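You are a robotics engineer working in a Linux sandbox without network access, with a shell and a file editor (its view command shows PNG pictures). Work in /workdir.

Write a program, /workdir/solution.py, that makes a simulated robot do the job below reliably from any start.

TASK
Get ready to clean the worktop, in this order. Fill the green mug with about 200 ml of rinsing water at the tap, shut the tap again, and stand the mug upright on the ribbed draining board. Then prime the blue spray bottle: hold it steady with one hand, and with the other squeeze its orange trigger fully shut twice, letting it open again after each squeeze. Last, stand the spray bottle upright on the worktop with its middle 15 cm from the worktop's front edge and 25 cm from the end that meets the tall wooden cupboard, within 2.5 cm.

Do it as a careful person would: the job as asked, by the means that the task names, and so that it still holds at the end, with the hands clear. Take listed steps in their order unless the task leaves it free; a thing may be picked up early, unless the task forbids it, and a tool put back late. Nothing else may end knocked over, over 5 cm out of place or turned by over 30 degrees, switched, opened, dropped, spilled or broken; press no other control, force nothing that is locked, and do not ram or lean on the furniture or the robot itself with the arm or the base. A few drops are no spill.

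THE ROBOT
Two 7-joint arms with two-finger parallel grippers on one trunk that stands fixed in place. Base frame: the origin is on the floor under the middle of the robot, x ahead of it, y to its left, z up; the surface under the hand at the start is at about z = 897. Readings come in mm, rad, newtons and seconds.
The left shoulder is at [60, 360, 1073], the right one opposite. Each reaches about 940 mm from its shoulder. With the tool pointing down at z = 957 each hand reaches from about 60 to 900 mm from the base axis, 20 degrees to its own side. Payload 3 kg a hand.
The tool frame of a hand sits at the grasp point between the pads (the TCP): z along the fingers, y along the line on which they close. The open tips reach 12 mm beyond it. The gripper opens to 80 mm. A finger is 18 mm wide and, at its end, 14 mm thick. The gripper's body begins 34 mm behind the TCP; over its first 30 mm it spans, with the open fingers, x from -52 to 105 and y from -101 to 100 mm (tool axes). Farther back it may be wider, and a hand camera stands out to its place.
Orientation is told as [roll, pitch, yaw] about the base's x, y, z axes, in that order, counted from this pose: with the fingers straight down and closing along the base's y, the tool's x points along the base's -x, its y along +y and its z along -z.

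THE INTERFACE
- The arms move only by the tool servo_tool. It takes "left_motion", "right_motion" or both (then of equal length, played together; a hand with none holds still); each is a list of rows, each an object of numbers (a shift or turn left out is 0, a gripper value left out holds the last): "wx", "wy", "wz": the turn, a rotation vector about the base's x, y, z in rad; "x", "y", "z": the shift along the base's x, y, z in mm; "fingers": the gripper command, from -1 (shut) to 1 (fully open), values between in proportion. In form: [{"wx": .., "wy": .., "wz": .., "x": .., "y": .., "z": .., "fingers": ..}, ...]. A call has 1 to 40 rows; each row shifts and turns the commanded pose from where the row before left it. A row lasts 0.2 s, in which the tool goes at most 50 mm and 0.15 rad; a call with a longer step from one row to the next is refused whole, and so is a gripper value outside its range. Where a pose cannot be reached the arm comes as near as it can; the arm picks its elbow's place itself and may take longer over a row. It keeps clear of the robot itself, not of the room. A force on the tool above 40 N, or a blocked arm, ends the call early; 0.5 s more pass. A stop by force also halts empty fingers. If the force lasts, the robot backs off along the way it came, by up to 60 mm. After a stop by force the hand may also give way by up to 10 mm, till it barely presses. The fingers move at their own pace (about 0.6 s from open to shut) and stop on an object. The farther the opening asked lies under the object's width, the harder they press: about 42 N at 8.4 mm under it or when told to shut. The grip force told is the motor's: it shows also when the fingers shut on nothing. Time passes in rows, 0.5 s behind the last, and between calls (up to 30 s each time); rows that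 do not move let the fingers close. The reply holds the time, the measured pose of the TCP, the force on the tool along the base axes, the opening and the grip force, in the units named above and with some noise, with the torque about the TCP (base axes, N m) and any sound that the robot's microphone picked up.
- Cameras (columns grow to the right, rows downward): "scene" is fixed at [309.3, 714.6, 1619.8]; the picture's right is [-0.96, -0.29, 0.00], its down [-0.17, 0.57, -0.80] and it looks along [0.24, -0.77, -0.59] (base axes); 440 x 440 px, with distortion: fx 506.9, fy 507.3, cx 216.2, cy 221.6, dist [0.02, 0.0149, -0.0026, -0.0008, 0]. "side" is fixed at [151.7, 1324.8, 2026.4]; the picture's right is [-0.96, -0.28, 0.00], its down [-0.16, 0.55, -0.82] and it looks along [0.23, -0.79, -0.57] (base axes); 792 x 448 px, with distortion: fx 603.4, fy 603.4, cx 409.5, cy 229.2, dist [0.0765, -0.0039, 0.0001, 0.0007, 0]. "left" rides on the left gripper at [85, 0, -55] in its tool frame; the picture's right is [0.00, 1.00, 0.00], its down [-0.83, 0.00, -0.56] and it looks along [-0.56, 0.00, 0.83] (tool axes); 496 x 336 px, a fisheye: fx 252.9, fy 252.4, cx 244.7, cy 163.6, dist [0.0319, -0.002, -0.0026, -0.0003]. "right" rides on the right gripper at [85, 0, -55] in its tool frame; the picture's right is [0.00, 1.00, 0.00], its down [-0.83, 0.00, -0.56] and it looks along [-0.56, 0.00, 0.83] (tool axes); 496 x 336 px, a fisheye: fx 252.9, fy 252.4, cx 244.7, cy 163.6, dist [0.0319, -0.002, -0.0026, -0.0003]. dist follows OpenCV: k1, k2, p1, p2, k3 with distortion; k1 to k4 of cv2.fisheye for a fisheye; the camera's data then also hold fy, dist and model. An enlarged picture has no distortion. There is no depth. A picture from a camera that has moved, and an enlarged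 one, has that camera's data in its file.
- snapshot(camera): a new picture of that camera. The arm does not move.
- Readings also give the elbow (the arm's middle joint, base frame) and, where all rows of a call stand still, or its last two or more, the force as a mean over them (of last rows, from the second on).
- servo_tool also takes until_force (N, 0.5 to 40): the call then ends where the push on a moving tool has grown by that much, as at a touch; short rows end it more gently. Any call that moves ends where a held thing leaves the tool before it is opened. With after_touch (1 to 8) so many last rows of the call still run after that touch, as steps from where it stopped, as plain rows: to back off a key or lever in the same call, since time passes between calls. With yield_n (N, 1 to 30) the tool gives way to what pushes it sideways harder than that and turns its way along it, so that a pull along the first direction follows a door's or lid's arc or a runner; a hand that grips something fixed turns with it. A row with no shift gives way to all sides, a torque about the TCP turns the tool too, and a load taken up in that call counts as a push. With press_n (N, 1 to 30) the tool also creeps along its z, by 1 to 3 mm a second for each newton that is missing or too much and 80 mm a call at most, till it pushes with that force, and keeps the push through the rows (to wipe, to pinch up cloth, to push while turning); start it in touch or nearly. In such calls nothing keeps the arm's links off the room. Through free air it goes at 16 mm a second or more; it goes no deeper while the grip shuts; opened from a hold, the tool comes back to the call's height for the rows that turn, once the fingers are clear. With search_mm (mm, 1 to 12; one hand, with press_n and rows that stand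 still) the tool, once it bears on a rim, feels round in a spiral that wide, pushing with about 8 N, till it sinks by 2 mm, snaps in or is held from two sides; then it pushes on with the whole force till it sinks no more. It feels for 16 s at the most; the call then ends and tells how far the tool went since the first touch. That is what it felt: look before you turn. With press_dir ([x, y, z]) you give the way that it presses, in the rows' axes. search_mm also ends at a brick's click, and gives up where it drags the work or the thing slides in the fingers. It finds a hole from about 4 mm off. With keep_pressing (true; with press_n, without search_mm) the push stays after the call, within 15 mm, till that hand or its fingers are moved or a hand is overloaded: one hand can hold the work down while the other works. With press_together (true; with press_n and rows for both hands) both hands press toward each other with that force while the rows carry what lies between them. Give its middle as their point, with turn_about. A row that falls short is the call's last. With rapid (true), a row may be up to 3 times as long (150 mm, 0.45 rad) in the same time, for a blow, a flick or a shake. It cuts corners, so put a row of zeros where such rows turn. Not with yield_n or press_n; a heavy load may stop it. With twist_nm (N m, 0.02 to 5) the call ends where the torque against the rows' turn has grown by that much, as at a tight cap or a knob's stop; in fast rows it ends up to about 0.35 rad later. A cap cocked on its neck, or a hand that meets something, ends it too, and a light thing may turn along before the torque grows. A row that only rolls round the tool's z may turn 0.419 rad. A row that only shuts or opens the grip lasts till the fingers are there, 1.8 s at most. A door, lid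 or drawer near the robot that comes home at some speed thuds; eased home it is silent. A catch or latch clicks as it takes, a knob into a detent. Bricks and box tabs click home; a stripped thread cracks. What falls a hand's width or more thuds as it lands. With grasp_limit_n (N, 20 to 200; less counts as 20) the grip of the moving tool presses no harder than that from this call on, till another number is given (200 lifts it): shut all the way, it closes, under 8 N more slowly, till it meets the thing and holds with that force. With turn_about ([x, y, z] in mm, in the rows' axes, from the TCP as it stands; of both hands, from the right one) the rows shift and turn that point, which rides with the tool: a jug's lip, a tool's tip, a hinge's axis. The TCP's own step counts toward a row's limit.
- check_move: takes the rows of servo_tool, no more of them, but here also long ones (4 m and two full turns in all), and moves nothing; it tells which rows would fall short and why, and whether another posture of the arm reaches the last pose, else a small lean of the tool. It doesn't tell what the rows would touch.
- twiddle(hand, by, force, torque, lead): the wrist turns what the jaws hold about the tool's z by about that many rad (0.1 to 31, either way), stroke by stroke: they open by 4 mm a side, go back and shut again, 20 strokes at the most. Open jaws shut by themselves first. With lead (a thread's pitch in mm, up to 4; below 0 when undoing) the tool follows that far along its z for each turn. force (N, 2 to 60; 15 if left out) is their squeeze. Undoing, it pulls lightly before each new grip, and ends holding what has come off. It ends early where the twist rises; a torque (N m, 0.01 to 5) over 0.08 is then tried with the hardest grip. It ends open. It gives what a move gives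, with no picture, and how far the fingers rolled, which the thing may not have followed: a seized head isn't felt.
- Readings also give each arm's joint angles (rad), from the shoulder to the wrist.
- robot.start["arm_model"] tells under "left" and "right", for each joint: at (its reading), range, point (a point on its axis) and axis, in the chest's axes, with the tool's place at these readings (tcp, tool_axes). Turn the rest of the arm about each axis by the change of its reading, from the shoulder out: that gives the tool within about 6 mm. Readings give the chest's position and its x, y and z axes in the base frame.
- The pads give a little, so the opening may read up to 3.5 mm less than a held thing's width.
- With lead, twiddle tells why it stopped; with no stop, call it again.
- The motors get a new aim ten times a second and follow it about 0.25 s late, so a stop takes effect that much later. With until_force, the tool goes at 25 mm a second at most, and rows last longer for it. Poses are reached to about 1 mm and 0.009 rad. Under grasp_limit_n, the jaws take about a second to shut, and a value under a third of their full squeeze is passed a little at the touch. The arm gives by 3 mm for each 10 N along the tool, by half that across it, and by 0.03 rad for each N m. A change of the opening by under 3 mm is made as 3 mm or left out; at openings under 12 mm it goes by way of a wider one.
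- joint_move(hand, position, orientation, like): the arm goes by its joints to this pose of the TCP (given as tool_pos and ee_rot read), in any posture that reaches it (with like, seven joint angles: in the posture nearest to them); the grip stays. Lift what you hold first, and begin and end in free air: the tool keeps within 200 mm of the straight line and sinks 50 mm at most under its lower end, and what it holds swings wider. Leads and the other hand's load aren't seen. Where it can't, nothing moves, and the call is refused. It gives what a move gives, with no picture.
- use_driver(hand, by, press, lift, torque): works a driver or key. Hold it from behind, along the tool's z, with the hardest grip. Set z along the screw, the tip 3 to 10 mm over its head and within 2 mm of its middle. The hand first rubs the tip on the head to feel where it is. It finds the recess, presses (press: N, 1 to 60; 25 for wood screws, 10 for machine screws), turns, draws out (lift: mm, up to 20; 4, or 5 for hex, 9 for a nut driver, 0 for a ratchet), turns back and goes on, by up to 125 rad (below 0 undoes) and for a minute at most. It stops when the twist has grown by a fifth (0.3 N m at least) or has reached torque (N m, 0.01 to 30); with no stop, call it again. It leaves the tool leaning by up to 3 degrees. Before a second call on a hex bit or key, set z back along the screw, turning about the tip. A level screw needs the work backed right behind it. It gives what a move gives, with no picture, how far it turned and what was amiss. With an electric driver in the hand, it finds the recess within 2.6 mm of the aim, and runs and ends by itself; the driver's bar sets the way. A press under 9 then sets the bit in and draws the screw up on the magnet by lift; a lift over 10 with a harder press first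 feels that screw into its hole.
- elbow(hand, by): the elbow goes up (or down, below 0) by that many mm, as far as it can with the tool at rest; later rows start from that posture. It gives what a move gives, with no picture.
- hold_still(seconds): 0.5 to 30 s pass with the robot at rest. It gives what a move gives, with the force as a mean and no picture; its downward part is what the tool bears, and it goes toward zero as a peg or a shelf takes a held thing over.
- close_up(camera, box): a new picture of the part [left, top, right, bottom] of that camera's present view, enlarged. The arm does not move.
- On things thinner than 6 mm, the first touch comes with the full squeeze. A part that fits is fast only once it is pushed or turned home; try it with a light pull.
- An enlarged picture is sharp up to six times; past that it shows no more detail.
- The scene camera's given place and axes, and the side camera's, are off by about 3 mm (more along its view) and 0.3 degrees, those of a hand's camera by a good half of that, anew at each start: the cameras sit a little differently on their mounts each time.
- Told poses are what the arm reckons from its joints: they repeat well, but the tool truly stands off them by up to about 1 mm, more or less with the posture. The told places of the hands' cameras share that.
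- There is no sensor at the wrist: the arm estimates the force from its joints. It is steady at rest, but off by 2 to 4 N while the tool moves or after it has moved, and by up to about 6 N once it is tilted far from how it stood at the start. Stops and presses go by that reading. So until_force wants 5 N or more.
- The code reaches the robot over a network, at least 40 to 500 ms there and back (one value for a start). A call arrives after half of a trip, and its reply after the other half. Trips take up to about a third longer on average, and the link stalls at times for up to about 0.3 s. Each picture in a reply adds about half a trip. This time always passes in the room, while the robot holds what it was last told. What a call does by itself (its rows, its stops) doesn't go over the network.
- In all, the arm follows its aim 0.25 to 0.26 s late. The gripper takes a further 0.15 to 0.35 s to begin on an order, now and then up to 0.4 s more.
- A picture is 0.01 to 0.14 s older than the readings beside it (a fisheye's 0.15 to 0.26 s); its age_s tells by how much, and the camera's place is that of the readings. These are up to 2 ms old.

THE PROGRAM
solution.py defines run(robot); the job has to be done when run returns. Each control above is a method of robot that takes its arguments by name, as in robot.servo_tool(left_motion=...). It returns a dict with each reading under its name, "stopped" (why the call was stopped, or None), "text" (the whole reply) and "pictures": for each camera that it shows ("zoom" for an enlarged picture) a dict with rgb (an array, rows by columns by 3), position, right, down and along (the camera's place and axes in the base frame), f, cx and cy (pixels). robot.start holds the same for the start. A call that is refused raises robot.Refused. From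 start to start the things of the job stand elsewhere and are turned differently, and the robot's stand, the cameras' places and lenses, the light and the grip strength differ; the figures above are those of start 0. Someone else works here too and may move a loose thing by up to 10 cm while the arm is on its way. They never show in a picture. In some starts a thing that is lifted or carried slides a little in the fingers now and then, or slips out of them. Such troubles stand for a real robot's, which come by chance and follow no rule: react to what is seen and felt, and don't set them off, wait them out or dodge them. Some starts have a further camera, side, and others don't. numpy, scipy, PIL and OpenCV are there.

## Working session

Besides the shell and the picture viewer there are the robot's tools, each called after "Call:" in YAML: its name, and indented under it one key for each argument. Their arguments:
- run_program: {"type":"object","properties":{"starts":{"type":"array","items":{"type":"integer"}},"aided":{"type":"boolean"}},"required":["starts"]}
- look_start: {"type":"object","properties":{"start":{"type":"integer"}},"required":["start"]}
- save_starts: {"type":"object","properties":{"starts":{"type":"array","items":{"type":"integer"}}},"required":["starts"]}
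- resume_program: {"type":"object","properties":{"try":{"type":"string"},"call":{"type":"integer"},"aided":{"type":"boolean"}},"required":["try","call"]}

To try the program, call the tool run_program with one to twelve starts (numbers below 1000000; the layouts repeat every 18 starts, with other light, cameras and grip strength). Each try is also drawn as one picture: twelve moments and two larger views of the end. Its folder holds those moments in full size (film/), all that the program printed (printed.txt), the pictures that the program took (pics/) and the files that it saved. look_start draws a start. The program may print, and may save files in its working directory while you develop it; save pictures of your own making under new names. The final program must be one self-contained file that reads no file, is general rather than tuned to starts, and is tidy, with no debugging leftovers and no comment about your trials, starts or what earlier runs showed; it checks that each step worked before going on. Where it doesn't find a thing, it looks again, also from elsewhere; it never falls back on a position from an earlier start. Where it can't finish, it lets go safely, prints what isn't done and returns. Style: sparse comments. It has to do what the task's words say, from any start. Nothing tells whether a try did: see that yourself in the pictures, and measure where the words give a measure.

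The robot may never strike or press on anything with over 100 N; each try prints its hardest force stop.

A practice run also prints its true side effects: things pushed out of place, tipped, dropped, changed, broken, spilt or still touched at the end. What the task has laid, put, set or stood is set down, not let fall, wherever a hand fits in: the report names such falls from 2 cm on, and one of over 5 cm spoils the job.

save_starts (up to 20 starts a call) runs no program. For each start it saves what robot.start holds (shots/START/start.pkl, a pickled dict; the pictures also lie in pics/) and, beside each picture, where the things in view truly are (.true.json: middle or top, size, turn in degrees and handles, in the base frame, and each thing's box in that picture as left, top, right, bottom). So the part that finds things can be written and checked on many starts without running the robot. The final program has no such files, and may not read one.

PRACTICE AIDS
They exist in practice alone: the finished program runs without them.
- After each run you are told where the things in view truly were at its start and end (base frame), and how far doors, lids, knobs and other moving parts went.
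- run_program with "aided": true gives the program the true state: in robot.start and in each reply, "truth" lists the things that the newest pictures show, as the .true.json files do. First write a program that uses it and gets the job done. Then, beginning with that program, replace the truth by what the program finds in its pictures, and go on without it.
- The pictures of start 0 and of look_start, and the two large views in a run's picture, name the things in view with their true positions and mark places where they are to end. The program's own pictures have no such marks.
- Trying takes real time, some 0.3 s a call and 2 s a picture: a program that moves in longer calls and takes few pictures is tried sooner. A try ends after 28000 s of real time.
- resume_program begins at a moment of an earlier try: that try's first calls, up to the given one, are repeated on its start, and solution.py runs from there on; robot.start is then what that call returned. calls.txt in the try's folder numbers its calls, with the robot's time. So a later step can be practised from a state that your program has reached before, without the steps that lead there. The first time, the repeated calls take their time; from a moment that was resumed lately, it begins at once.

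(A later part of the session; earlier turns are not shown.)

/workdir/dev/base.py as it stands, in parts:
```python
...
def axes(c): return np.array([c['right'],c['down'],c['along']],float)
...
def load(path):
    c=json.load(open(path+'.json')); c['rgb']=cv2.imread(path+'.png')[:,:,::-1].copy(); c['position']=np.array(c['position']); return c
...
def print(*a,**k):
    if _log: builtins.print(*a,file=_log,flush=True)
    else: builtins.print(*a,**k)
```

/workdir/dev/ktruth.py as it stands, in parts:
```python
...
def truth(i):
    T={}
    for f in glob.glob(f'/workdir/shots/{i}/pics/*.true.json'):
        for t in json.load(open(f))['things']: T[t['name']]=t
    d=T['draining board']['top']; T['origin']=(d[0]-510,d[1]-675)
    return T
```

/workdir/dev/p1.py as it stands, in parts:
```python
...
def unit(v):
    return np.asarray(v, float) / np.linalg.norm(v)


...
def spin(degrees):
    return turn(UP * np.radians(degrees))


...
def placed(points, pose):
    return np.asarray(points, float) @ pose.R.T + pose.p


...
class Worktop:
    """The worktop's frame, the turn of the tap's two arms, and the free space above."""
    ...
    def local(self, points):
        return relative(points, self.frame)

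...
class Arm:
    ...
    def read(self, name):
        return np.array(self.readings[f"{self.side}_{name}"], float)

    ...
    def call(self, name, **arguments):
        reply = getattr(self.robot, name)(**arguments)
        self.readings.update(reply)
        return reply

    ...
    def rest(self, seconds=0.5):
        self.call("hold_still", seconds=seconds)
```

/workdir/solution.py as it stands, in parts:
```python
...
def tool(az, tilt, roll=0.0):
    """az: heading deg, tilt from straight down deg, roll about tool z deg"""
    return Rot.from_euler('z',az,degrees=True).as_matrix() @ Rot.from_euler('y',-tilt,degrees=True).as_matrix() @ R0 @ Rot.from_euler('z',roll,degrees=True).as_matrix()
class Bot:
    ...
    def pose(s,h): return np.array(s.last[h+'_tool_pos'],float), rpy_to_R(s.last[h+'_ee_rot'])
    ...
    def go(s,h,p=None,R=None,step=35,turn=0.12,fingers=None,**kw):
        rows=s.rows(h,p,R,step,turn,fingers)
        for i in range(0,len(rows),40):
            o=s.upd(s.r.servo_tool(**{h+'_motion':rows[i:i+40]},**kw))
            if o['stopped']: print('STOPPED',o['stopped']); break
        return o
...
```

```bash
cd /workdir; cat dev/base.py; cat dev/rect.py dev/mont.py dev/mk.sh dev/ktruth.py
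```

```text
import numpy as np, cv2, pickle, json, time
from scipy.spatial.transform import Rotation as Rot
R0 = np.diag([-1.0, 1.0, -1.0])
def rpy_to_R(r): return Rot.from_euler('xyz', r).as_matrix() @ R0
def R_to_rpy(R): return Rot.from_matrix(R @ R0.T).as_euler('xyz')
def unit(v):
    v=np.asarray(v,float); return v/np.linalg.norm(v)
def tool(az, tilt, roll=0.0):
    """az: heading deg, tilt from straight down deg, roll about tool z deg"""
    return Rot.from_euler('z',az,degrees=True).as_matrix() @ Rot.from_euler('y',-tilt,degrees=True).as_matrix() @ R0 @ Rot.from_euler('z',roll,degrees=True).as_matrix()
class Bot:
    def __init__(s, robot):
        s.r=robot; s.last=dict(robot.start); s.n=0
    def upd(s,o):
        s.last.update(o); return o
    def pose(s,h): return np.array(s.last[h+'_tool_pos'],float), rpy_to_R(s.last[h+'_ee_rot'])
    def rows(s,h,p,R,step=35,turn=0.12,fingers=None,frm=None,n=None):
        p0,Ra=frm if frm is not None else s.pose(h)
        p=p0 if p is None else np.asarray(p,float); R=Ra if R is None else R
        w=Rot.from_matrix(R@Ra.T).as_rotvec(); d=p-p0
        n=n or max(1,int(np.ceil(max(np.linalg.norm(d)/step,np.linalg.norm(w)/turn))))
        row=dict(x=d[0]/n,y=d[1]/n,z=d[2]/n,wx=w[0]/n,wy=w[1]/n,wz=w[2]/n)
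        row={k:float(v) for k,v in row.items()}
        if fingers is not None: row['fingers']=fingers
        return [dict(row) for _ in range(n)]
    def go(s,h,p=None,R=None,step=35,turn=0.12,fingers=None,**kw):
        rows=s.rows(h,p,R,step,turn,fingers)
        for i in range(0,len(rows),40):
            o=s.upd(s.r.servo_tool(**{h+'_motion':rows[i:i+40]},**kw))
            if o['stopped']: print('STOPPED',o['stopped']); break
        return o
    def grip(s,h,w,n=1,**kw):
        return s.upd(s.r.servo_tool(**{h+'_motion':[{'fingers':float(w/40-1)}]*n},**kw))
    def show(s,h,tag=''):
        L=s.last
        print(tag,h,'t',L['clock'],L[h+'_tool_pos'],L[h+'_ee_rot'],'F',L[h+'_contact_force'],'T',L[h+'_torque'],'w',L[h+'_gripper_width'],L[h+'_gripper_force'],'q',L[h+'_joint angles'],'el',L[h+'_elbow'])
    def snap(s,cam):
        o=s.upd(s.r.snapshot(camera=cam)); return o['pictures'][cam]
    def zoom(s,cam,box):
        o=s.upd(s.r.close_up(camera=cam,box=[int(b) for b in box])); return o['pictures']['zoom']
    def zoom_at(s,cam,P,r,pic=None):
        pic=pic or s.snap(cam)
        u=project(pic,np.array([P],float))[0]; h=pic['f']*r/np.linalg.norm(np.array(P)-pic['position'])
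        H,W=pic['rgb'].shape[:2]
        return s.zoom(cam,[max(0,u[0]-h),max(0,u[1]-h),min(W,u[0]+h),min(H,u[1]+h)])
def axes(c): return np.array([c['right'],c['down'],c['along']],float)
def project(c,P):
    q=(np.asarray(P,float)-np.asarray(c['position']))@axes(c).T
    x,y,z=q[...,0],q[...,1],q[...,2]
    m=c.get('model')
    if m=='fisheye':
        r=np.hypot(x,y); t=np.arctan2(r,z); k=c['dist']; t2=t*t
        s=t*(1+t2*(k[0]+t2*(k[1]+t2*(k[2]+t2*k[3]))))/np.maximum(r,1e-9)
        a,b=x*s,y*s
    else:
        z=np.maximum(z,1e-3); a,b=x/z,y/z
        if m=='radial':
            k1,k2,p1,p2,k3=c['dist']; r2=np.minimum(a*a+b*b,4); g=1+r2*(k1+r2*(k2+r2*k3))
            a,b=a*g+2*p1*a*b+p2*(r2+2*a*a), b*g+p1*(r2+2*b*b)+2*p2*a*b
    return np.stack([c['cx']+c['f']*a,c['cy']+c.get('fy',c['f'])*b],-1)
def rays(c,uv):
    uv=np.asarray(uv,float); a=(uv[...,0]-c['cx'])/c['f']; b=(uv[...,1]-c['cy'])/c.get('fy',c['f'])
    m=c.get('model')
    if m=='fisheye':
        td=np.hypot(a,b); t=td.copy(); k=c['dist']
        for _ in range(8):
            t2=t*t; t=td/(1+t2*(k[0]+t2*(k[1]+t2*(k[2]+t2*k[3]))))
        s=np.sin(t)/np.maximum(td,1e-9); d=np.stack([a*s,b*s,np.cos(t)],-1)
    else:
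        x,y=a,b
        if m=='radial':
            k1,k2,p1,p2,k3=c['dist']
            for _ in range(8):
                r2=x*x+y*y; g=1+r2*(k1+r2*(k2+r2*k3))
                x,y=(a-2*p1*x*y-p2*(r2+2*x*x))/g,(b-p1*(r2+2*y*y)-2*p2*x*y)/g
        d=np.stack([x,y,np.ones_like(x)],-1); d/=np.linalg.norm(d,axis=-1,keepdims=True)
    return d@axes(c)
def on_plane(c,uv,z):
    d=rays(c,uv); p=np.asarray(c['position']); return p+d*((z-p[2])/d[...,2])[...,None]
def triangulate(obs):
    A=np.zeros((3,3)); b=np.zeros(3)
    for c,uv in obs:
        d=rays(c,uv); M=np.eye(3)-np.outer(d,d); A+=M; b+=M@np.asarray(c['position'])
    P=np.linalg.solve(A,b)
    return P,[np.round(project(c,P)-uv,1) for c,uv in obs]
def load(path):
    c=json.load(open(path+'.json')); c['rgb']=cv2.imread(path+'.png')[:,:,::-1].copy(); c['position']=np.array(c['position']); return c
def T(b,name):
    for t in b.last.get('truth',[]):
        if t['name']==name: return {k:v for k,v in t.items() if k not in('box','size','shut_open','axis','pivot','moves')}
def pinch(C,az,z):
    a=np.radians(az); return np.array([C[0]+36.5*np.sin(a),C[1]-36.5*np.cos(a),z])
import builtins
_log=open('log.txt','w') if __name__!='base' else None
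def print(*a,**k):
    if _log: builtins.print(*a,file=_log,flush=True)
    else: builtins.print(*a,**k)
import sys; sys.path.insert(0,'/workdir/dev')
from base import *
def rect(c,O,U,V,ur,vr,res=0.25,grid=10,lab=None):
    O,U,V=map(lambda a:np.array(a,float),(O,U,V))
    us=np.arange(ur[0],ur[1],res); vs=np.arange(vr[1],vr[0],-res)
    P=O+us[None,:,None]*U+vs[:,None,None]*V
    uv=project(c,P).astype(np.float32)
    im=cv2.remap(c['rgb'][:,:,::-1],uv[...,0],uv[...,1],cv2.INTER_CUBIC)
    if grid:
        ov=im.copy()
        for u in np.arange(np.ceil(ur[0]/grid)*grid,ur[1],grid):
            x=int(round((u-ur[0])/res)); cv2.line(ov,(x,0),(x,im.shape[0]),(0,255,255),1)
        for v in np.arange(np.ceil(vr[0]/grid)*grid,vr[1],grid):
            y=int(round((vr[1]-v)/res)); cv2.line(ov,(0,y),(im.shape[1],y),(0,255,255),1)
        im=cv2.addWeighted(im,0.7,ov,0.3,0)
        lab=lab or grid*2
        for u in np.arange(np.ceil(ur[0]/lab)*lab,ur[1],lab):
            x=int(round((u-ur[0])/res)); cv2.putText(im,str(int(u)),(x-10,12),0,0.4,(0,0,255),1)
        for v in np.arange(np.ceil(vr[0]/lab)*lab,vr[1],lab):
            y=int(round((vr[1]-v)/res)); cv2.putText(im,str(int(v)),(0,y+4),0,0.4,(0,0,255),1)
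    return im
def hs(*ims):
    h=max(i.shape[0] for i in ims)
    return np.hstack([cv2.copyMakeBorder(i,0,h-i.shape[0],0,4,0) for i in ims])
def vs(*ims):
    w=max(i.shape[1] for i in ims)
    return np.vstack([cv2.copyMakeBorder(i,0,4,0,w-i.shape[1],0) for i in ims])
import sys, cv2, numpy as np, os
out,cols=sys.argv[1],int(sys.argv[2]); ims=[]
for f in sys.argv[3:]:
    im=cv2.imread(f); cv2.putText(im,os.path.basename(f)[:-4],(5,15),0,0.5,(0,0,255),1); ims.append(im)
h=max(i.shape[0] for i in ims); w=max(i.shape[1] for i in ims)
while len(ims)%cols: ims.append(np.zeros((h,w,3),np.uint8))
ims=[cv2.copyMakeBorder(i,0,h-i.shape[0],0,w-i.shape[1],0) for i in ims]
M=np.vstack([np.hstack(ims[r:r+cols]) for r in range(0,len(ims),cols)])
cv2.imwrite(out,M); print(M.shape,h,w)
#!/bin/bash
cat /workdir/dev/base.py "$@" > /workdir/solution.py
import json,glob
def truth(i):
    T={}
    for f in glob.glob(f'/workdir/shots/{i}/pics/*.true.json'):
        for t in json.load(open(f))['things']: T[t['name']]=t
    d=T['draining board']['top']; T['origin']=(d[0]-510,d[1]-675)
    return T
```

```bash
cd /workdir; ls shots/1/pics runs/006_start0 runs/006_start0/pics; cat dev/e4.py; python -c "
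import pickle
s=pickle.load(open('shots/1/start.pkl','rb'))
print(s.keys()); print({k:v for k,v in s['pictures']['right'].items() if k!='rgb'})
import sys; sys.path.insert(0,'dev')
from ktruth import truth
for k,v in truth(1).items(): print(k,v)
"
```

```text
runs/006_start0:
calls.txt
film
film.png
log.txt
pics
printed.txt
solution.py

runs/006_start0/pics:
034_zoom.json
034_zoom.png
036_right.json
036_right.png
037_zoom.json
037_zoom.png
041_right.json
041_right.png
044_side.json
044_side.png
045_zoom.json
045_zoom.png
049_right.json
049_right.png
054_right.json
054_right.png
055_zoom.json
055_zoom.png
058_right.json
058_right.png
062_side.json
062_side.png
063_zoom.json
063_zoom.png
067_right.json
067_right.png
072_right.json
072_right.png
073_zoom.json
073_zoom.png
076_right.json
076_right.png
080_side.json
080_side.png
081_zoom.json
081_zoom.png
085_right.json
085_right.png
089_right.json
089_right.png
090_zoom.json
090_zoom.png

shots/1/pics:
000_left.json
000_left.png
000_left.true.json
000_right.json
000_right.png
000_right.true.json
000_scene.json
000_scene.png
000_scene.true.json
000_side.json
000_side.png
000_side.true.json
def run(robot):
    b=Bot(robot); h='right'
    piv=np.array([929,-86,1019.]); u=np.array([np.cos(np.radians(5)),np.sin(np.radians(5)),0]); ax=np.cross([0,0,1],u)
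    R=tool(5,52); g=piv-u*85+[0,0,27]-R[:,2]*3
    def arc(a):
        M=Rot.from_rotvec(ax*np.radians(a)).as_matrix(); return piv+M@(g-piv),M@R
    def look():
        b.go(h,g-R[:,2]*50,R)
        b.go(h,[760,-230,1130],tool(5,5),fingers=1); pic=b.snap(h); b.zoom_at(h,[748,-225,851],55,pic); print(T(b,'mug'),T(b,'tap lever'))
    b.go(h,[760,-230,1130],tool(5,5),fingers=1);pic=b.snap(h); b.zoom_at(h,[748,-225,851],55,pic)
    for ang,wait in ((8,10),(8,10),(14,5)):
        b.go(h,g-R[:,2]*50,R,fingers=0); b.go(h,g,R,step=10); b.show(h); b.snap(h)
        b.grip(h,0); b.show(h,'grip')
        o=b.go(h,*arc(ang),step=5); b.show(h,'open'); print(o['text'][-200:])
        b.zoom_at('side',[751,-219,900],120,robot.start['pictures'].get('side') or b.snap('side')); print(T(b,'tap lever'),T(b,'mug'))
        b.upd(robot.servo_tool(right_motion=[{}]*wait))
        o=b.go(h,*arc(-1),step=5); b.show(h,'shut'); print(o['text'][-200:])
        b.snap(h); print(T(b,'tap lever'),T(b,'tap temperature dome'))
        b.grip(h,40)
        look()
dict_keys(['stopped', 'text', 'clock', 'left_tool_pos', 'left_ee_rot', 'left_contact_force', 'left_torque', 'left_gripper_width', 'left_gripper_force', 'left_joint angles', 'left_elbow', 'right_tool_pos', 'right_ee_rot', 'right_contact_force', 'right_torque', 'right_gripper_width', 'right_gripper_force', 'right_joint angles', 'right_elbow', 'chest position', 'chest axes', 'pictures', 'arm_model'])
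{'position': array([ 494.7, -331.7, 1256.9]), 'right': array([-6.e-04,  1.e+00, -2.e-04]), 'down': array([8.275e-01, 5.000e-04, 5.616e-01]), 'along': array([ 5.616e-01,  2.000e-04, -8.275e-01]), 'f': 252.9, 'cx': 244.7, 'cy': 163.6, 'fy': 252.4, 'dist': array([ 0.0319, -0.002 , -0.0026, -0.0003]), 'model': 'fisheye', 'age_s': 0.216}
mug {'name': 'mug', 'centre': [390.0, -181.0, 947.0], 'size': [116.0, 78.0, 95.0], 'yaw': 15.0, 'tilt': 0, 'foot_top_z': [900.0, 995.0], 'handles': [[442.0, -167.0, 955.0]], 'box': [-17, -46, 4, -7]}
draining board {'name': 'draining board', 'top': [760.0, 225.0, 892.0], 'size': [240.0, 260.0], 'yaw': -90.0}
spray bottle {'name': 'spray bottle', 'centre': [460.0, 133.0, 1035.0], 'size': [111.0, 58.0, 270.0], 'yaw': 90.0, 'tilt': 0, 'foot_top_z': [900.0, 1170.0], 'box': [-27, -129, 198, 30]}
spray bottle trigger {'name': 'spray bottle trigger', 'centre': [460.0, 97.0, 1125.0], 'handles': [[460.0, 90.0, 1120.0]], 'moves': 'turns', 'axis': [1.0, 0.0, 0.0], 'pivot': [460.0, 101.0, 1148.0], 'now': -0.0, 'shut_open': [0.0, 20.0]}
worktop {'name': 'worktop', 'centre': [675.0, 698.0, 881.0], 'size': [2303.0, 850.0, 38.0], 'yaw': -90.0, 'tilt': 0, 'foot_top_z': [862.0, 900.0], 'box': [-48, -67, 537, 219]}
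saucepan lid {'name': 'saucepan lid', 'centre': [813.0, 533.0, 1019.0], 'size': [180.0, 180.0, 58.0], 'yaw': 125.0, 'tilt': 0, 'foot_top_z': [990.0, 1049.0], 'handles': [[813.0, 533.0, 1042.0]], 'box': [353, 154, 449, 241]}
cooker hood high fan button {'name': 'cooker hood high fan button', 'centre': [604.0, 436.0, 1562.0], 'handles': [[602.0, 436.0, 1562.0]], 'moves': 'slides', 'axis': [1.0, 0.0, 0.0], 'now': -0.0, 'shut_open': [0.0, 2.0]}
front ring knob {'name': 'front ring knob', 'centre': [613.0, 541.0, 913.0], 'handles': [[613.0, 541.0, 920.0]], 'moves': 'turns', 'axis': [0.0, 0.0, -1.0], 'pivot': [613.0, 541.0, 904.0], 'now': 0.0, 'shut_open': [0.0, 270.0], 'box': [403, 51, 430, 82]}
tap lever {'name': 'tap lever', 'centre': [897.0, 11.0, 1041.0], 'handles': [[851.0, 7.0, 1047.0]], 'moves': 'turns', 'axis': [-0.09, 1.0, 0.0], 'pivot': [929.0, 14.0, 1019.0], 'now': -0.0, 'shut_open': [0.0, 28.0], 'box': [69, 229, 98, 256]}
saucepan {'name': 'saucepan', 'centre': [765.0, 601.0, 953.0], 'size': [344.0, 178.0, 97.0], 'yaw': 125.0, 'tilt': 0, 'foot_top_z': [904.0, 1001.0], 'handles': [[702.0, 690.0, 989.0]], 'box': [340, 108, 515, 240]}
tap temperature dome {'name': 'tap temperature dome', 'centre': [929.0, 14.0, 1018.0], 'handles': [[929.0, 14.0, 1015.0]], 'moves': 'turns', 'axis': [0.0, 0.0, 1.0], 'pivot': [929.0, 14.0, 897.0], 'now': 0.0, 'shut_open': [-45.0, 45.0], 'box': [93, 237, 104, 250]}
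origin (250.0, -450.0)
```

```bash
cd /workdir; python dev/mont.py view/r.png 3 $(for i in 0 1 2 3 4 5 6 7 14; do ls shots/$i/pics/*right.png; done)
```

```text
(1008, 1488, 3) 336 496
```

View /workdir/view/r.png

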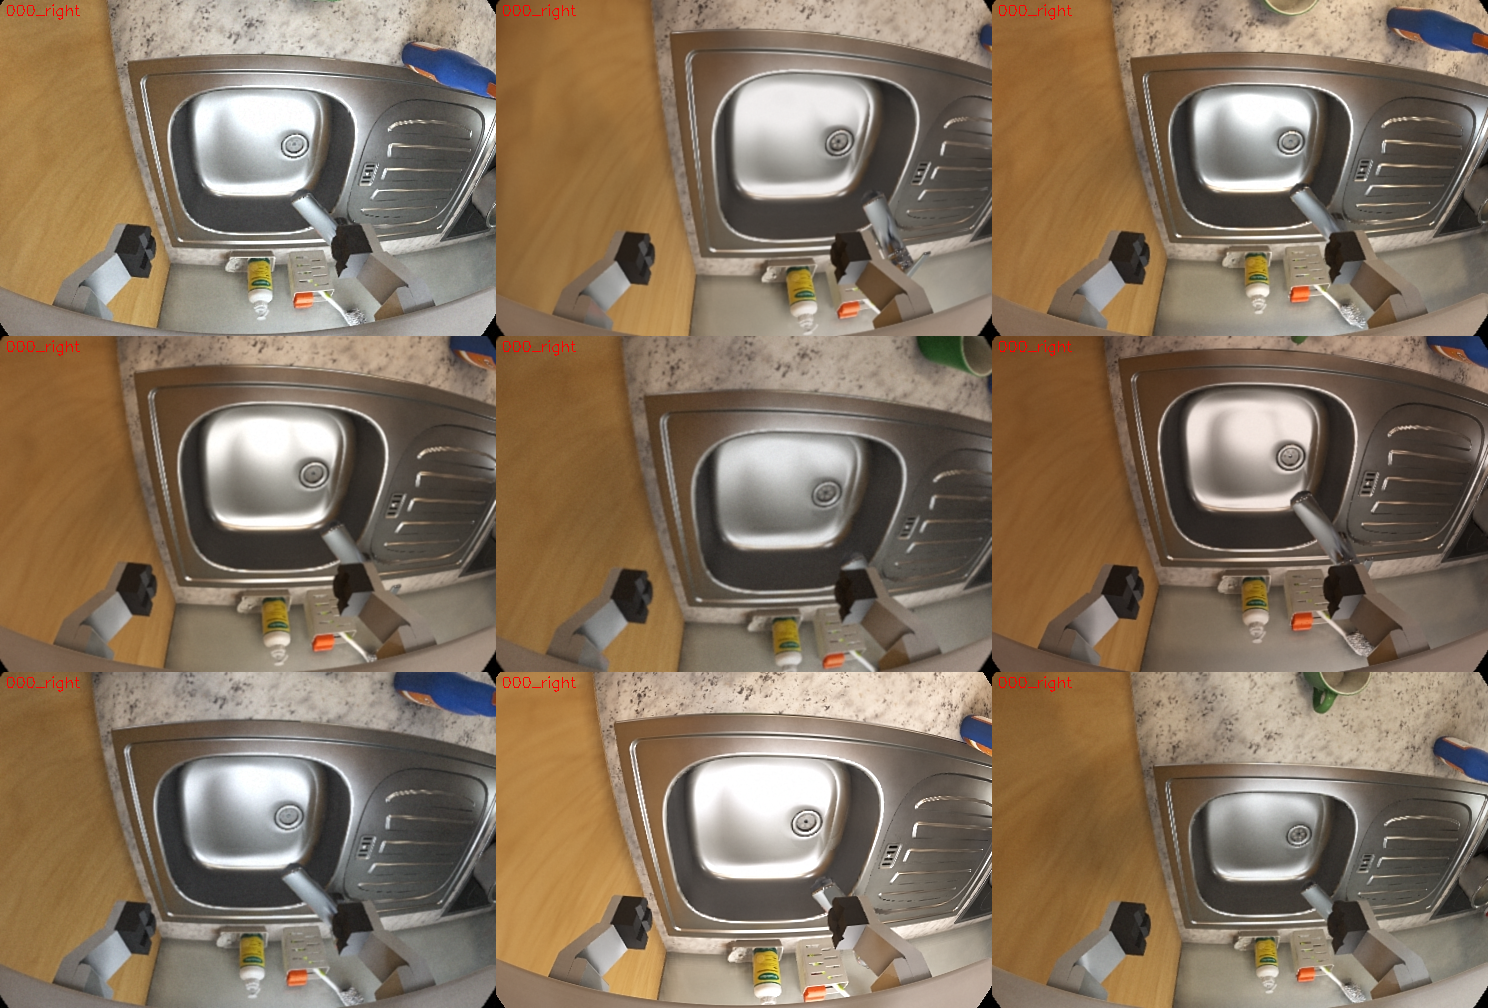

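```bash
cd /workdir; cat > dev/p2a.py <<'EOF'


# ---------------------------------------------------------------- pictures

class View:
    """A picture of a hand's camera, whole (fisheye) or enlarged (pinhole)."""

    def __init__(self, picture):
        self.rgb = np.asarray(picture["rgb"], np.float32)
        self.position = np.array(picture["position"], float)
        self.axes = np.array([picture[name] for name in ("right", "down", "along")], float)
        self.focal = np.array([picture["f"], picture.get("fy", picture["f"])])
        self.centre = np.array([picture["cx"], picture["cy"]])
        self.size = np.array(self.rgb.shape[1::-1])
        self.fisheye = np.r_[picture["dist"][::-1], 1] if picture.get("model") == "fisheye" else None

    def project(self, points):
        q = (np.asarray(points, float) - self.position) @ self.axes.T
        if self.fisheye is None:
            scale = 1 / np.maximum(q[..., 2], 1.0)
        else:
            off_axis = np.maximum(np.hypot(q[..., 0], q[..., 1]), 1e-9)
            angle = np.arctan2(off_axis, q[..., 2]).clip(0, 1.6)
            scale = angle * np.polyval(self.fisheye, angle ** 2) / off_axis
        return self.centre + self.focal * q[..., :2] * scale[..., None]

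    def ray(self, pixel):
        q = (np.asarray(pixel, float) - self.centre) / self.focal
        if self.fisheye is None:
            return unit(np.r_[q, 1] @ self.axes)
        angle = radius = max(np.linalg.norm(q), 1e-9)
        for _ in range(8):
            angle = radius / np.polyval(self.fisheye, angle ** 2)
        return np.r_[q * np.sin(angle) / radius, np.cos(angle)] @ self.axes

    def on_level(self, pixel, z):
        ray = self.ray(pixel)
        return self.position + ray * (z - self.position[2]) / ray[2]

    def shows(self, points, margin=2):
        pixels = self.project(points)
        return ((pixels > margin) & (pixels < self.size - 1 - margin)).all(-1)

    def sample(self, image, points):
        pixels = self.project(points).astype(np.float32)
        return cv2.remap(image, pixels[..., 0], pixels[..., 1], cv2.INTER_LINEAR, borderMode=cv2.BORDER_REPLICATE)

    def box_around(self, point, radius):
        half = min(self.focal[0] * radius / np.linalg.norm(point - self.position), self.size[1] / 2 - 1)
        middle = self.project(point).clip(half, self.size - half)
        return [int(edge) for edge in (*(middle - half), *(middle + half))]

    def channels(self):
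        return np.moveaxis(np.log(cv2.GaussianBlur(self.rgb, (0, 0), 0.7) + 6), -1, 0)


def worktop_edges():
    """Points (u, v, z) on the edges of worktop and sink, each with its normal toward the brighter side."""
    def line(a, b, normal, count):
        return np.column_stack([np.linspace(a, b, count), np.full(count, TOP), np.tile([*normal, 0], (count, 1))])

    return np.vstack([
        line([267, 40], [267, 600], [-1, 0], 40), line([285, 20], [700, 20], [0, -1], 30),
        line([763, 60], [763, 420], [1, 0], 15), line([20, 0], [700, 0], [0, 1], 30),
        line([0, 40], [0, 600], [1, 0], 30)])


def find_worktop(view):
    red, _, blue = view.channels()
    brightness = (blue + 0.3 * red) / 1.3
    edges = worktop_edges()
    points, normals = edges[:, :3], edges[:, 3:]

    def contrast(frame, offsets, width):
        spots = placed(points, frame)[:, None] + offsets
        across = width * (normals @ frame.R.T)[:, None]
        steps = view.sample(brightness, spots + across) - view.sample(brightness, spots - across)
        return steps * view.shows(spots)

    grid = np.stack(np.meshgrid(np.arange(100, 450, 4.0), np.arange(-750, -280, 4.0), 0.0), -1).reshape(-1, 3)
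    tries = [(contrast(Pose(np.zeros(3), spin(yaw)), grid, 4).clip(-0.1, 0.3).sum(0), yaw) for yaw in range(-12, 13)]
    scores, yaw = max(tries, key=lambda entry: entry[0].max())
    guess = np.r_[grid[scores.argmax(), :2], yaw]
    for reach in (7, 4):
        frame = Worktop(*guess).frame
        offsets = np.linspace(-reach, reach, 57)[:, None] * (normals @ frame.R.T)[:, None]
        steps = contrast(frame, offsets, 1.5)
        clear = steps.max(1) > 0.1
        if clear.sum() < 55:
            return None
        seen = (placed(points, frame) + offsets[np.arange(len(points)), steps.argmax(1)])[clear]
        fit = least_squares(lambda x: ((Worktop(*x).local(seen) - points[clear]) * normals[clear]).sum(1),
                            guess, loss="soft_l1")
        guess = fit.x
    return Worktop(*guess) if np.median(np.abs(fit.fun)) < 2 else None
EOF
cat > dev/lib.py <<'EOF'
import sys, glob, json, pickle, time, os
sys.path.insert(0,'/workdir/dev')
import numpy as np, cv2
_src=''.join(open(f).read() for f in sorted(glob.glob('/workdir/dev/p[0-9]*.py')))
exec(compile(_src,'prog','exec'),globals())
from ktruth import truth
def start(i): return pickle.load(open(f'/workdir/shots/{i}/start.pkl','rb'))
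def loadv(path):
    path=path[:-4] if path.endswith('.png') else path
    c=json.load(open(path+'.json')); c['rgb']=cv2.imread(path+'.png')[:,:,::-1].copy(); return View(c)
def bgr(v): return np.ascontiguousarray(v.rgb[:,:,::-1].astype(np.uint8))
def grid_of(ims,cols,out,scale=1):
    h=max(i.shape[0] for i in ims); w=max(i.shape[1] for i in ims); ims=list(ims)
    while len(ims)%cols: ims.append(np.zeros((h,w,3),np.uint8))
    ims=[cv2.copyMakeBorder(i,0,h-i.shape[0],0,w-i.shape[1],0) for i in ims]
    M=np.vstack([np.hstack(ims[r:r+cols]) for r in range(0,len(ims),cols)])
    if scale!=1: M=cv2.resize(M,None,fx=scale,fy=scale,interpolation=cv2.INTER_AREA)
    cv2.imwrite(out,M); print(out,M.shape)
EOF
python - <<'EOF'
import sys; sys.path.insert(0,'dev')
from lib import *
for i in range(18):
    t=time.time(); w=find_worktop(View(start(i)['pictures']['right']))
    o=truth(i)['origin']
    print(i,o,None if w is None else (np.round(w.frame.p[:2]-o,1),round(w.yaw,2),np.round(w.at(679,464)[:2]-o-(679,464),1)),round(time.time()-t,1))
EOF
```

```text
0 (250.0, -550.0) (array([-0.6, -0.9]), np.float64(0.25), array([-2.6,  2.1])) 7.4
1 (250.0, -450.0) (array([0.5, 0.3]), np.float64(-0.05), array([ 0.9, -0.3])) 7.4
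2 (250.0, -500.0) (array([ 2. , -0.2]), np.float64(-0.01), array([ 2.1, -0.4])) 7.4
3 (250.0, -450.0) (array([-0.4,  1. ]), np.float64(-0.12), array([ 0.5, -0.4])) 7.5
4 (250.0, -500.0) (array([ 3.7, -1.7]), np.float64(0.33), array([1. , 2.1])) 7.4
5 (250.0, -450.0) (array([-1. , -5.2]), np.float64(-0.0), array([-1. , -5.2])) 7.4
6 (250.0, -450.0) (array([1.2, 1.9]), np.float64(-0.01), array([1.2, 1.8])) 7.5
7 (250.0, -450.0) (array([-0.6, -1.3]), np.float64(-0.06), array([-0.2, -2. ])) 7.8
8 (250.0, -450.0) (array([ 1.9, -2. ]), np.float64(0.11), array([ 1. , -0.7])) 7.8
9 (250.0, -450.0) (array([2.1, 1.5]), np.float64(-0.06), array([2.6, 0.9])) 7.6
10 (250.0, -500.0) (array([ 4. , -0.4]), np.float64(0.09), array([3.3, 0.6])) 7.8
11 (250.0, -450.0) (array([ 0.2, -3.8]), np.float64(0.06), array([-0.3, -3. ])) 8.2
12 (250.0, -500.0) (array([-4.1,  0.3]), np.float64(0.13), array([-5.1,  1.8])) 7.6
13 (250.0, -500.0) (array([ 3.1, -1.5]), np.float64(-0.11), array([ 4. , -2.8])) 8.1
14 (300.0, -450.0) (array([ 3.3, -0.8]), np.float64(-0.06), array([ 3.8, -1.5])) 8.0
15 (250.0, -450.0) (array([ 0.9, -0.5]), np.float64(0.21), array([-0.8,  1.9])) 7.8
16 (250.0, -450.0) (array([ 2. , -4.9]), np.float64(0.07), array([ 1.4, -4.1])) 8.2
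17 (300.0, -500.0) (array([2.8, 1.7]), np.float64(-0.06), array([3.2, 1. ])) 7.8
```

```bash
cd /workdir; python - <<'EOF'
import re
s=open('dev/p2a.py').read()
s=s.replace('''    def contrast(frame, offsets, width):
        spots = placed(points, frame)[:, None] + offsets
        across = width * (normals @ frame.R.T)[:, None]
''','''    def contrast(frame, offsets, width, every=1):
        spots = placed(points[::every], frame)[:, None] + offsets
        across = width * (normals[::every] @ frame.R.T)[:, None]
''')
s=s.replace('''np.arange(100, 450, 4.0), np.arange(-750, -280, 4.0), 0.0), -1).reshape(-1, 3)
    tries = [(contrast(Pose(np.zeros(3), spin(yaw)), grid, 4).clip(-0.1, 0.3).sum(0), yaw) for yaw in range(-12, 13)]
''','''np.arange(100, 450, 5.0), np.arange(-750, -280, 5.0), 0.0), -1).reshape(-1, 3)
    tries = [(contrast(Pose(np.zeros(3), spin(yaw)), grid, 5, 3).clip(-0.1, 0.3).sum(0), yaw)
             for yaw in np.arange(-12, 13, 1.5)]
''')
s=s.replace("for reach in (7, 4):","for reach in (9, 4):")
open('dev/p2a.py','w').write(s)
EOF
cat > dev/mk.sh <<'EOF'
#!/bin/bash
cat /workdir/dev/p[0-9]*.py "$@" > /workdir/solution.py
EOF
cat > dev/e5.py <<'EOF'

import json
def run(robot):
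    rd=dict(robot.start); L=Arm(robot,'left',rd); R=Arm(robot,'right',rd); log=open('log.txt','w'); TR={}
    def upd():
        for t in rd.get('truth',[]): TR[t['name']]=t
    def snap(a):
        v=View(a.call('snapshot',camera=a.side)['pictures'][a.side]); upd(); return v
    def zoom(a,v,P,r):
        return View(a.call('close_up',camera=a.side,box=v.box_around(np.array(P,float),r))['pictures']['zoom'])
    upd()
    W=find_worktop(View(robot.start['pictures']['right']))
    L.go([Pose(np.array([400,L.aim.p[1]+30,1290.]),tool(-10,0)),Pose(np.array([330,380,1290.]),tool(-50,15))])
    R.go([Pose(W.at(140,260,1320),tool(0,-5))]); R.rest()
    v=snap(L); b=TR['spray bottle']; zoom(L,v,b['centre'],170)
    v=snap(R); m=TR['mug']; zoom(R,v,m['centre'],100)
    R.go([Pose(W.at(480,300,1200),tool(15,0))]); R.rest()
    v=snap(R); zoom(R,v,W.at(600,420,1010),150)
    R.go([Pose(W.at(200,150,1250),tool(0,0))])
    c=np.array(b['centre']); Rg=tool(-90,60); g=np.array([c[0],c[1]+3.5+18,995.])
    L.go([Pose(g-Rg[:,2]*150+UP*150,tool(-90,45)),Pose(g-Rg[:,2]*130,Rg)]); L.rest()
    v=snap(L); zoom(L,v,c,160)
    print(L.joints,L.pose.p,file=log)
    json.dump(TR,open('truth.json','w'))
EOF
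dev/mk.sh dev/e5.py
```

```text
(no output)
```

Call:
run_program:
  starts: [0,1,2,3,4,5]
  aided: true

```text
start 0: the program ran to its end; ended at 21 s after 16 calls; force stops 0; side effects: none; picture: runs/007_start0/film.png
truly, at the start (base frame, mm): mug middle [378.0, -236.0, 947.0], turned -123.0 degrees; draining board top [760.0, 125.0, 892.0], turned -90.0 degrees; spray bottle middle [489.0, 1.0, 1035.0], turned 90.0 degrees; spray bottle trigger middle [486.0, -35.0, 1126.0], turned to -0.0 degrees (shut 0.0, open 20.0); worktop middle [675.0, 599.0, 881.0], turned -90.0 degrees; cooker hood high fan button middle [604.0, 337.0, 1562.0], slid to -0.0 (shut 0.0, open 2.0)
truly, at the end (base frame, mm): mug middle [378.0, -236.0, 947.0], turned -123.0 degrees; draining board top [760.0, 125.0, 892.0], turned -90.0 degrees; spray bottle middle [489.0, 1.0, 1035.0], turned 90.0 degrees; spray bottle trigger middle [486.0, -35.0, 1126.0], turned to -0.0 degrees (shut 0.0, open 20.0); worktop middle [675.0, 599.0, 881.0], turned -90.0 degrees; front ring knob middle [613.0, 441.0, 913.0], turned to 0.0 degrees (shut 0.0, open 270.0); dishwasher program dial middle [263.0, 387.0, 782.0], turned to 0.0 degrees (shut 0.0, open 240.0); saucepan lid middle [813.0, 433.0, 1019.0], turned 125.0 degrees
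truly, parts that move: spray bottle trigger turns from 0 (shut) to 20 (open) degrees: -0 at the start, -0 to -0 on the way, -0 at the end; cooker hood high fan button slides from 0 (shut) to 2 (open) mm: -0 at the start, -0 to -0 on the way, -0 at the end; cooker hood low fan button slides from 0 (shut) to 2 (open) mm: -0 at the start, -0 to -0 on the way, -0 at the end; cooker hood light button slides from 0 (shut) to 2 (open) mm: -0 at the start, -0 to -0 on the way, -0 at the end; tap lever turns from 0 (shut) to 28 (open) degrees: -0 at the start, -0 to -0 on the way, -0 at the end; tap spout turns from 0 (shut) to 62 (open) degrees: 45 at the start, 45 to 45 on the way, 45 at the end; tap temperature dome turns from -45 (shut) to 45 (open) degrees: 0 at the start, 0 to 0 on the way, 0 at the end; washing-up liquid pump slides from 0 (shut) to 7 (open) mm: -0 at the start, -0 to -0 on the way, -0 at the end

start 1: the program ran to its end; ended at 21 s after 16 calls; force stops 0; side effects: none; picture: runs/007_start1/film.png
truly, at the start (base frame, mm): mug middle [390.0, -181.0, 947.0], turned 15.0 degrees; draining board top [760.0, 225.0, 892.0], turned -90.0 degrees; spray bottle middle [460.0, 133.0, 1035.0], turned 90.0 degrees; spray bottle trigger middle [460.0, 97.0, 1125.0], turned to -0.0 degrees (shut 0.0, open 20.0); worktop middle [675.0, 698.0, 881.0], turned -90.0 degrees; saucepan lid middle [813.0, 533.0, 1019.0], turned 125.0 degrees; cooker hood high fan button middle [604.0, 436.0, 1562.0], slid to -0.0 (shut 0.0, open 2.0); front ring knob middle [613.0, 541.0, 913.0], turned to 0.0 degrees (shut 0.0, open 270.0); tap lever middle [897.0, 11.0, 1041.0], turned to -0.0 degrees (shut 0.0, open 28.0); saucepan middle [765.0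, 601.0, 953.0], turned 125.0 degrees; tap temperature dome middle [929.0, 14.0, 1018.0], turned to 0.0 degrees (shut -45.0, open 45.0)
truly, at the end (base frame, mm): mug middle [390.0, -181.0, 947.0], turned 15.0 degrees; draining board top [760.0, 225.0, 892.0], turned -90.0 degrees; spray bottle middle [460.0, 133.0, 1035.0], turned 90.0 degrees; spray bottle trigger middle [460.0, 97.0, 1125.0], turned to -0.0 degrees (shut 0.0, open 20.0); worktop middle [675.0, 698.0, 881.0], turned -90.0 degrees; front ring knob middle [613.0, 541.0, 913.0], turned to 0.0 degrees (shut 0.0, open 270.0); saucepan lid middle [813.0, 533.0, 1019.0], turned 125.0 degrees; back ring knob middle [613.0, 661.0, 913.0], turned to 0.0 degrees (shut 0.0, open 270.0)
truly, parts that move: spray bottle trigger turns from 0 (shut) to 20 (open) degrees: -0 at the start, -0 to -0 on the way, -0 at the end; cooker hood high fan button slides from 0 (shut) to 2 (open) mm: -0 at the start, -0 to -0 on the way, -0 at the end; front ring knob turns from 0 (shut) to 270 (open) degrees: 0 at the start, 0 to 0 on the way, 0 at the end; tap lever turns from 0 (shut) to 28 (open) degrees: -0 at the start, -0 to -0 on the way, -0 at the end; tap temperature dome turns from -45 (shut) to 45 (open) degrees: 0 at the start, 0 to 0 on the way, 0 at the end; tap spout turns from 0 (shut) to 62 (open) degrees: 45 at the start, 45 to 45 on the way, 45 at the end; washing-up liquid pump slides from 0 (shut) to 7 (open) mm: -0 at the start, -0 to -0 on the way, -0 at the end; back ring knob turns from 0 (shut) to 270 (open) degrees: 0 at the start, 0 to 0 on the way, 0 at the end

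start 2: the program ran to its end; ended at 20 s after 16 calls; force stops 0; side effects: none; picture: runs/007_start2/film.png
truly, at the start (base frame, mm): mug middle [407.0, -240.0, 947.0], turned -105.0 degrees; draining board top [760.0, 175.0, 892.0], turned -90.0 degrees; spray bottle middle [433.0, 20.0, 1035.0], turned 90.0 degrees; spray bottle trigger middle [433.0, -16.0, 1125.0], turned to -0.0 degrees (shut 0.0, open 20.0); worktop middle [675.0, 648.0, 881.0], turned -90.0 degrees
truly, at the end (base frame, mm): mug middle [407.0, -240.0, 947.0], turned -105.0 degrees; draining board top [760.0, 175.0, 892.0], turned -90.0 degrees; spray bottle middle [433.0, 20.0, 1035.0], turned 90.0 degrees; spray bottle trigger middle [433.0, -16.0, 1125.0], turned to -0.0 degrees (shut 0.0, open 20.0); worktop middle [675.0, 648.0, 881.0], turned -90.0 degrees; front ring knob middle [613.0, 491.0, 913.0], turned to 0.0 degrees (shut 0.0, open 270.0)
truly, parts that move: spray bottle trigger turns from 0 (shut) to 20 (open) degrees: -0 at the start, -0 to -0 on the way, -0 at the end; tap lever turns from 0 (shut) to 28 (open) degrees: -0 at the start, -0 to -0 on the way, -0 at the end; tap spout turns from 0 (shut) to 62 (open) degrees: 45 at the start, 45 to 45 on the way, 45 at the end; tap temperature dome turns from -45 (shut) to 45 (open) degrees: 0 at the start, 0 to 0 on the way, 0 at the end; washing-up liquid pump slides from 0 (shut) to 7 (open) mm: -0 at the start, -0 to -0 on the way, -0 at the end; front ring knob turns from 0 (shut) to 270 (open) degrees: 0 at the start, 0 to 0 on the way, 0 at the end

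start 3: the program ran to its end; ended at 22 s after 16 calls; force stops 0; side effects: none; picture: runs/007_start3/film.png
truly, at the start (base frame, mm): mug middle [364.0, -190.0, 947.0], turned -116.0 degrees; draining board top [760.0, 225.0, 892.0], turned -90.0 degrees; spray bottle middle [428.0, 121.0, 1035.0], turned 90.0 degrees; spray bottle trigger middle [428.0, 85.0, 1125.0], turned to -0.0 degrees (shut 0.0, open 20.0); worktop middle [675.0, 699.0, 881.0], turned -90.0 degrees; tap lever middle [897.0, 11.0, 1041.0], turned to -0.0 degrees (shut 0.0, open 28.0); cooker hood high fan button middle [604.0, 437.0, 1562.0], slid to -0.0 (shut 0.0, open 2.0); saucepan lid middle [813.0, 533.0, 1019.0], turned 125.0 degrees; tap temperature dome middle [929.0, 14.0, 1018.0], turned to 0.0 degrees (shut -45.0, open 45.0); front ring knob middle [613.0, 541.0, 913.0], turned to 0.0 degrees (shut 0.0, open 270.0); cooker hood low fan button middle [604.0, 472.0, 1562.0], slid to -0.0 (shut 0.0, open 2.0); tap spout middle [881.0, -22.0, 971.0], turned to 45.0 degrees (shut 0.0, open 62.0)
truly, at the end (base frame, mm): mug middle [364.0, -190.0, 947.0], turned -116.0 degrees; draining board top [760.0, 225.0, 892.0], turned -90.0 degrees; spray bottle middle [428.0, 121.0, 1035.0], turned 90.0 degrees; spray bottle trigger middle [428.0, 85.0, 1125.0], turned to -0.0 degrees (shut 0.0, open 20.0); worktop middle [675.0, 699.0, 881.0], turned -90.0 degrees; front ring knob middle [613.0, 541.0, 913.0], turned to 0.0 degrees (shut 0.0, open 270.0)
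truly, parts that move: spray bottle trigger turns from 0 (shut) to 20 (open) degrees: -0 at the start, -0 to -0 on the way, -0 at the end; tap lever turns from 0 (shut) to 28 (open) degrees: -0 at the start, -0 to -0 on the way, -0 at the end; cooker hood high fan button slides from 0 (shut) to 2 (open) mm: -0 at the start, -0 to -0 on the way, -0 at the end; tap temperature dome turns from -45 (shut) to 45 (open) degrees: 0 at the start, 0 to 0 on the way, 0 at the end; front ring knob turns from 0 (shut) to 270 (open) degrees: 0 at the start, 0 to 0 on the way, 0 at the end; cooker hood low fan button slides from 0 (shut) to 2 (open) mm: -0 at the start, -0 to -0 on the way, -0 at the end; tap spout turns from 0 (shut) to 62 (open) degrees: 45 at the start, 45 to 45 on the way, 45 at the end; cooker hood light button slides from 0 (shut) to 2 (open) mm: -0 at the start, -0 to -0 on the way, -0 at the end

start 4: the program ran to its end; ended at 25 s after 16 calls; force stops 0; side effects: none; picture: runs/007_start4/film.png
truly, at the start (base frame, mm): mug middle [400.0, -83.0, 947.0], turned -125.0 degrees; draining board top [760.0, 175.0, 892.0], turned -90.0 degrees; spray bottle middle [442.0, 119.0, 1035.0], turned 90.0 degrees; spray bottle trigger middle [442.0, 83.0, 1125.0], turned to -0.0 degrees (shut 0.0, open 20.0); worktop middle [675.0, 649.0, 881.0], turned -90.0 degrees; cooker hood high fan button middle [604.0, 387.0, 1562.0], slid to -0.0 (shut 0.0, open 2.0); cooker hood low fan button middle [604.0, 422.0, 1562.0], slid to -0.0 (shut 0.0, open 2.0); front ring knob middle [613.0, 491.0, 913.0], turned to 0.0 degrees (shut 0.0, open 270.0); cooker hood light button middle [604.0, 472.0, 1562.0], slid to -0.0 (shut 0.0, open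 2.0); saucepan lid middle [813.0, 483.0, 1019.0], turned 125.0 degrees
truly, at the end (base frame, mm): mug middle [400.0, -83.0, 947.0], turned -125.0 degrees; draining board top [760.0, 175.0, 892.0], turned -90.0 degrees; spray bottle middle [442.0, 119.0, 1035.0], turned 90.0 degrees; spray bottle trigger middle [442.0, 83.0, 1125.0], turned to -0.0 degrees (shut 0.0, open 20.0); worktop middle [675.0, 649.0, 881.0], turned -90.0 degrees; front ring knob middle [613.0, 491.0, 913.0], turned to 0.0 degrees (shut 0.0, open 270.0); back ring knob middle [613.0, 611.0, 913.0], turned to 0.0 degrees (shut 0.0, open 270.0); saucepan lid middle [813.0, 483.0, 1019.0], turned 125.0 degrees
truly, parts that move: spray bottle trigger turns from 0 (shut) to 20 (open) degrees: -0 at the start, -0 to -0 on the way, -0 at the end; cooker hood high fan button slides from 0 (shut) to 2 (open) mm: -0 at the start, -0 to -0 on the way, -0 at the end; cooker hood low fan button slides from 0 (shut) to 2 (open) mm: -0 at the start, -0 to -0 on the way, -0 at the end; front ring knob turns from 0 (shut) to 270 (open) degrees: 0 at the start, 0 to 0 on the way, 0 at the end; cooker hood light button slides from 0 (shut) to 2 (open) mm: -0 at the start, -0 to -0 on the way, -0 at the end; tap lever turns from 0 (shut) to 28 (open) degrees: -0 at the start, -0 to -0 on the way, -0 at the end; tap spout turns from 0 (shut) to 62 (open) degrees: 45 at the start, 45 to 45 on the way, 45 at the end; tap temperature dome turns from -45 (shut) to 45 (open) degrees: 0 at the start, 0 to 0 on the way, 0 at the end

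start 5: the program ran to its end; ended at 25 s after 16 calls; force stops 0; side effects: none; picture: runs/007_start5/film.png
truly, at the start (base frame, mm): mug middle [452.0, -132.0, 947.0], turned -19.0 degrees; draining board top [760.0, 225.0, 892.0], turned -90.0 degrees; spray bottle middle [447.0, 157.0, 1035.0], turned 90.0 degrees; spray bottle trigger middle [447.0, 121.0, 1125.0], turned to -0.0 degrees (shut 0.0, open 20.0); worktop middle [675.0, 699.0, 881.0], turned -90.0 degrees; cooker hood high fan button middle [604.0, 437.0, 1562.0], slid to -0.0 (shut 0.0, open 2.0); cooker hood low fan button middle [604.0, 472.0, 1562.0], slid to -0.0 (shut 0.0, open 2.0); cooker hood light button middle [604.0, 522.0, 1562.0], slid to -0.0 (shut 0.0, open 2.0); saucepan lid middle [813.0, 533.0, 1019.0], turned 125.0 degrees; tap lever middle [897.0, 11.0, 1041.0], turned to -0.0 degrees (shut 0.0, open 28.0)
truly, at the end (base frame, mm): mug middle [452.0, -132.0, 947.0], turned -19.0 degrees; draining board top [760.0, 225.0, 892.0], turned -90.0 degrees; spray bottle middle [447.0, 157.0, 1035.0], turned 90.0 degrees; spray bottle trigger middle [447.0, 121.0, 1125.0], turned to -0.0 degrees (shut 0.0, open 20.0); worktop middle [675.0, 699.0, 881.0], turned -90.0 degrees; front ring knob middle [613.0, 541.0, 913.0], turned to 0.0 degrees (shut 0.0, open 270.0); back ring knob middle [613.0, 661.0, 913.0], turned to 0.0 degrees (shut 0.0, open 270.0); saucepan lid middle [813.0, 533.0, 1019.0], turned 125.0 degrees
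truly, parts that move: spray bottle trigger turns from 0 (shut) to 20 (open) degrees: -0 at the start, -0 to -0 on the way, -0 at the end; cooker hood high fan button slides from 0 (shut) to 2 (open) mm: -0 at the start, -0 to -0 on the way, -0 at the end; cooker hood low fan button slides from 0 (shut) to 2 (open) mm: -0 at the start, -0 to -0 on the way, -0 at the end; cooker hood light button slides from 0 (shut) to 2 (open) mm: -0 at the start, -0 to -0 on the way, -0 at the end; tap lever turns from 0 (shut) to 28 (open) degrees: -0 at the start, -0 to -0 on the way, -0 at the end; tap spout turns from 0 (shut) to 62 (open) degrees: 45 at the start, 45 to 45 on the way, 45 at the end; tap temperature dome turns from -45 (shut) to 45 (open) degrees: 0 at the start, 0 to 0 on the way, 0 at the end; washing-up liquid pump slides from 0 (shut) to 7 (open) mm: -0 at the start, -0 to -0 on the way, -0 at the end
```

```bash
cd /workdir; ls runs/007_start0/pics | grep png | tr '\n' ' '; python dev/mont.py view/a.png 4 $(ls runs/007_start0/pics/*.png | grep -v 000_) $(ls runs/007_start5/pics/*.png | grep -v 000_); python -c "
import cv2; im=cv2.imread('view/a.png'); cv2.imwrite('view/a.png',cv2.resize(im,None,fx=0.8,fy=0.8,interpolation=cv2.INTER_AREA))"
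```

```text
000_left.png 000_right.png 000_scene.png 000_side.png 005_left.png 006_zoom.png 007_right.png 008_zoom.png 012_right.png 013_zoom.png 018_left.png 019_zoom.png (1984, 1984, 3) 496 496
```

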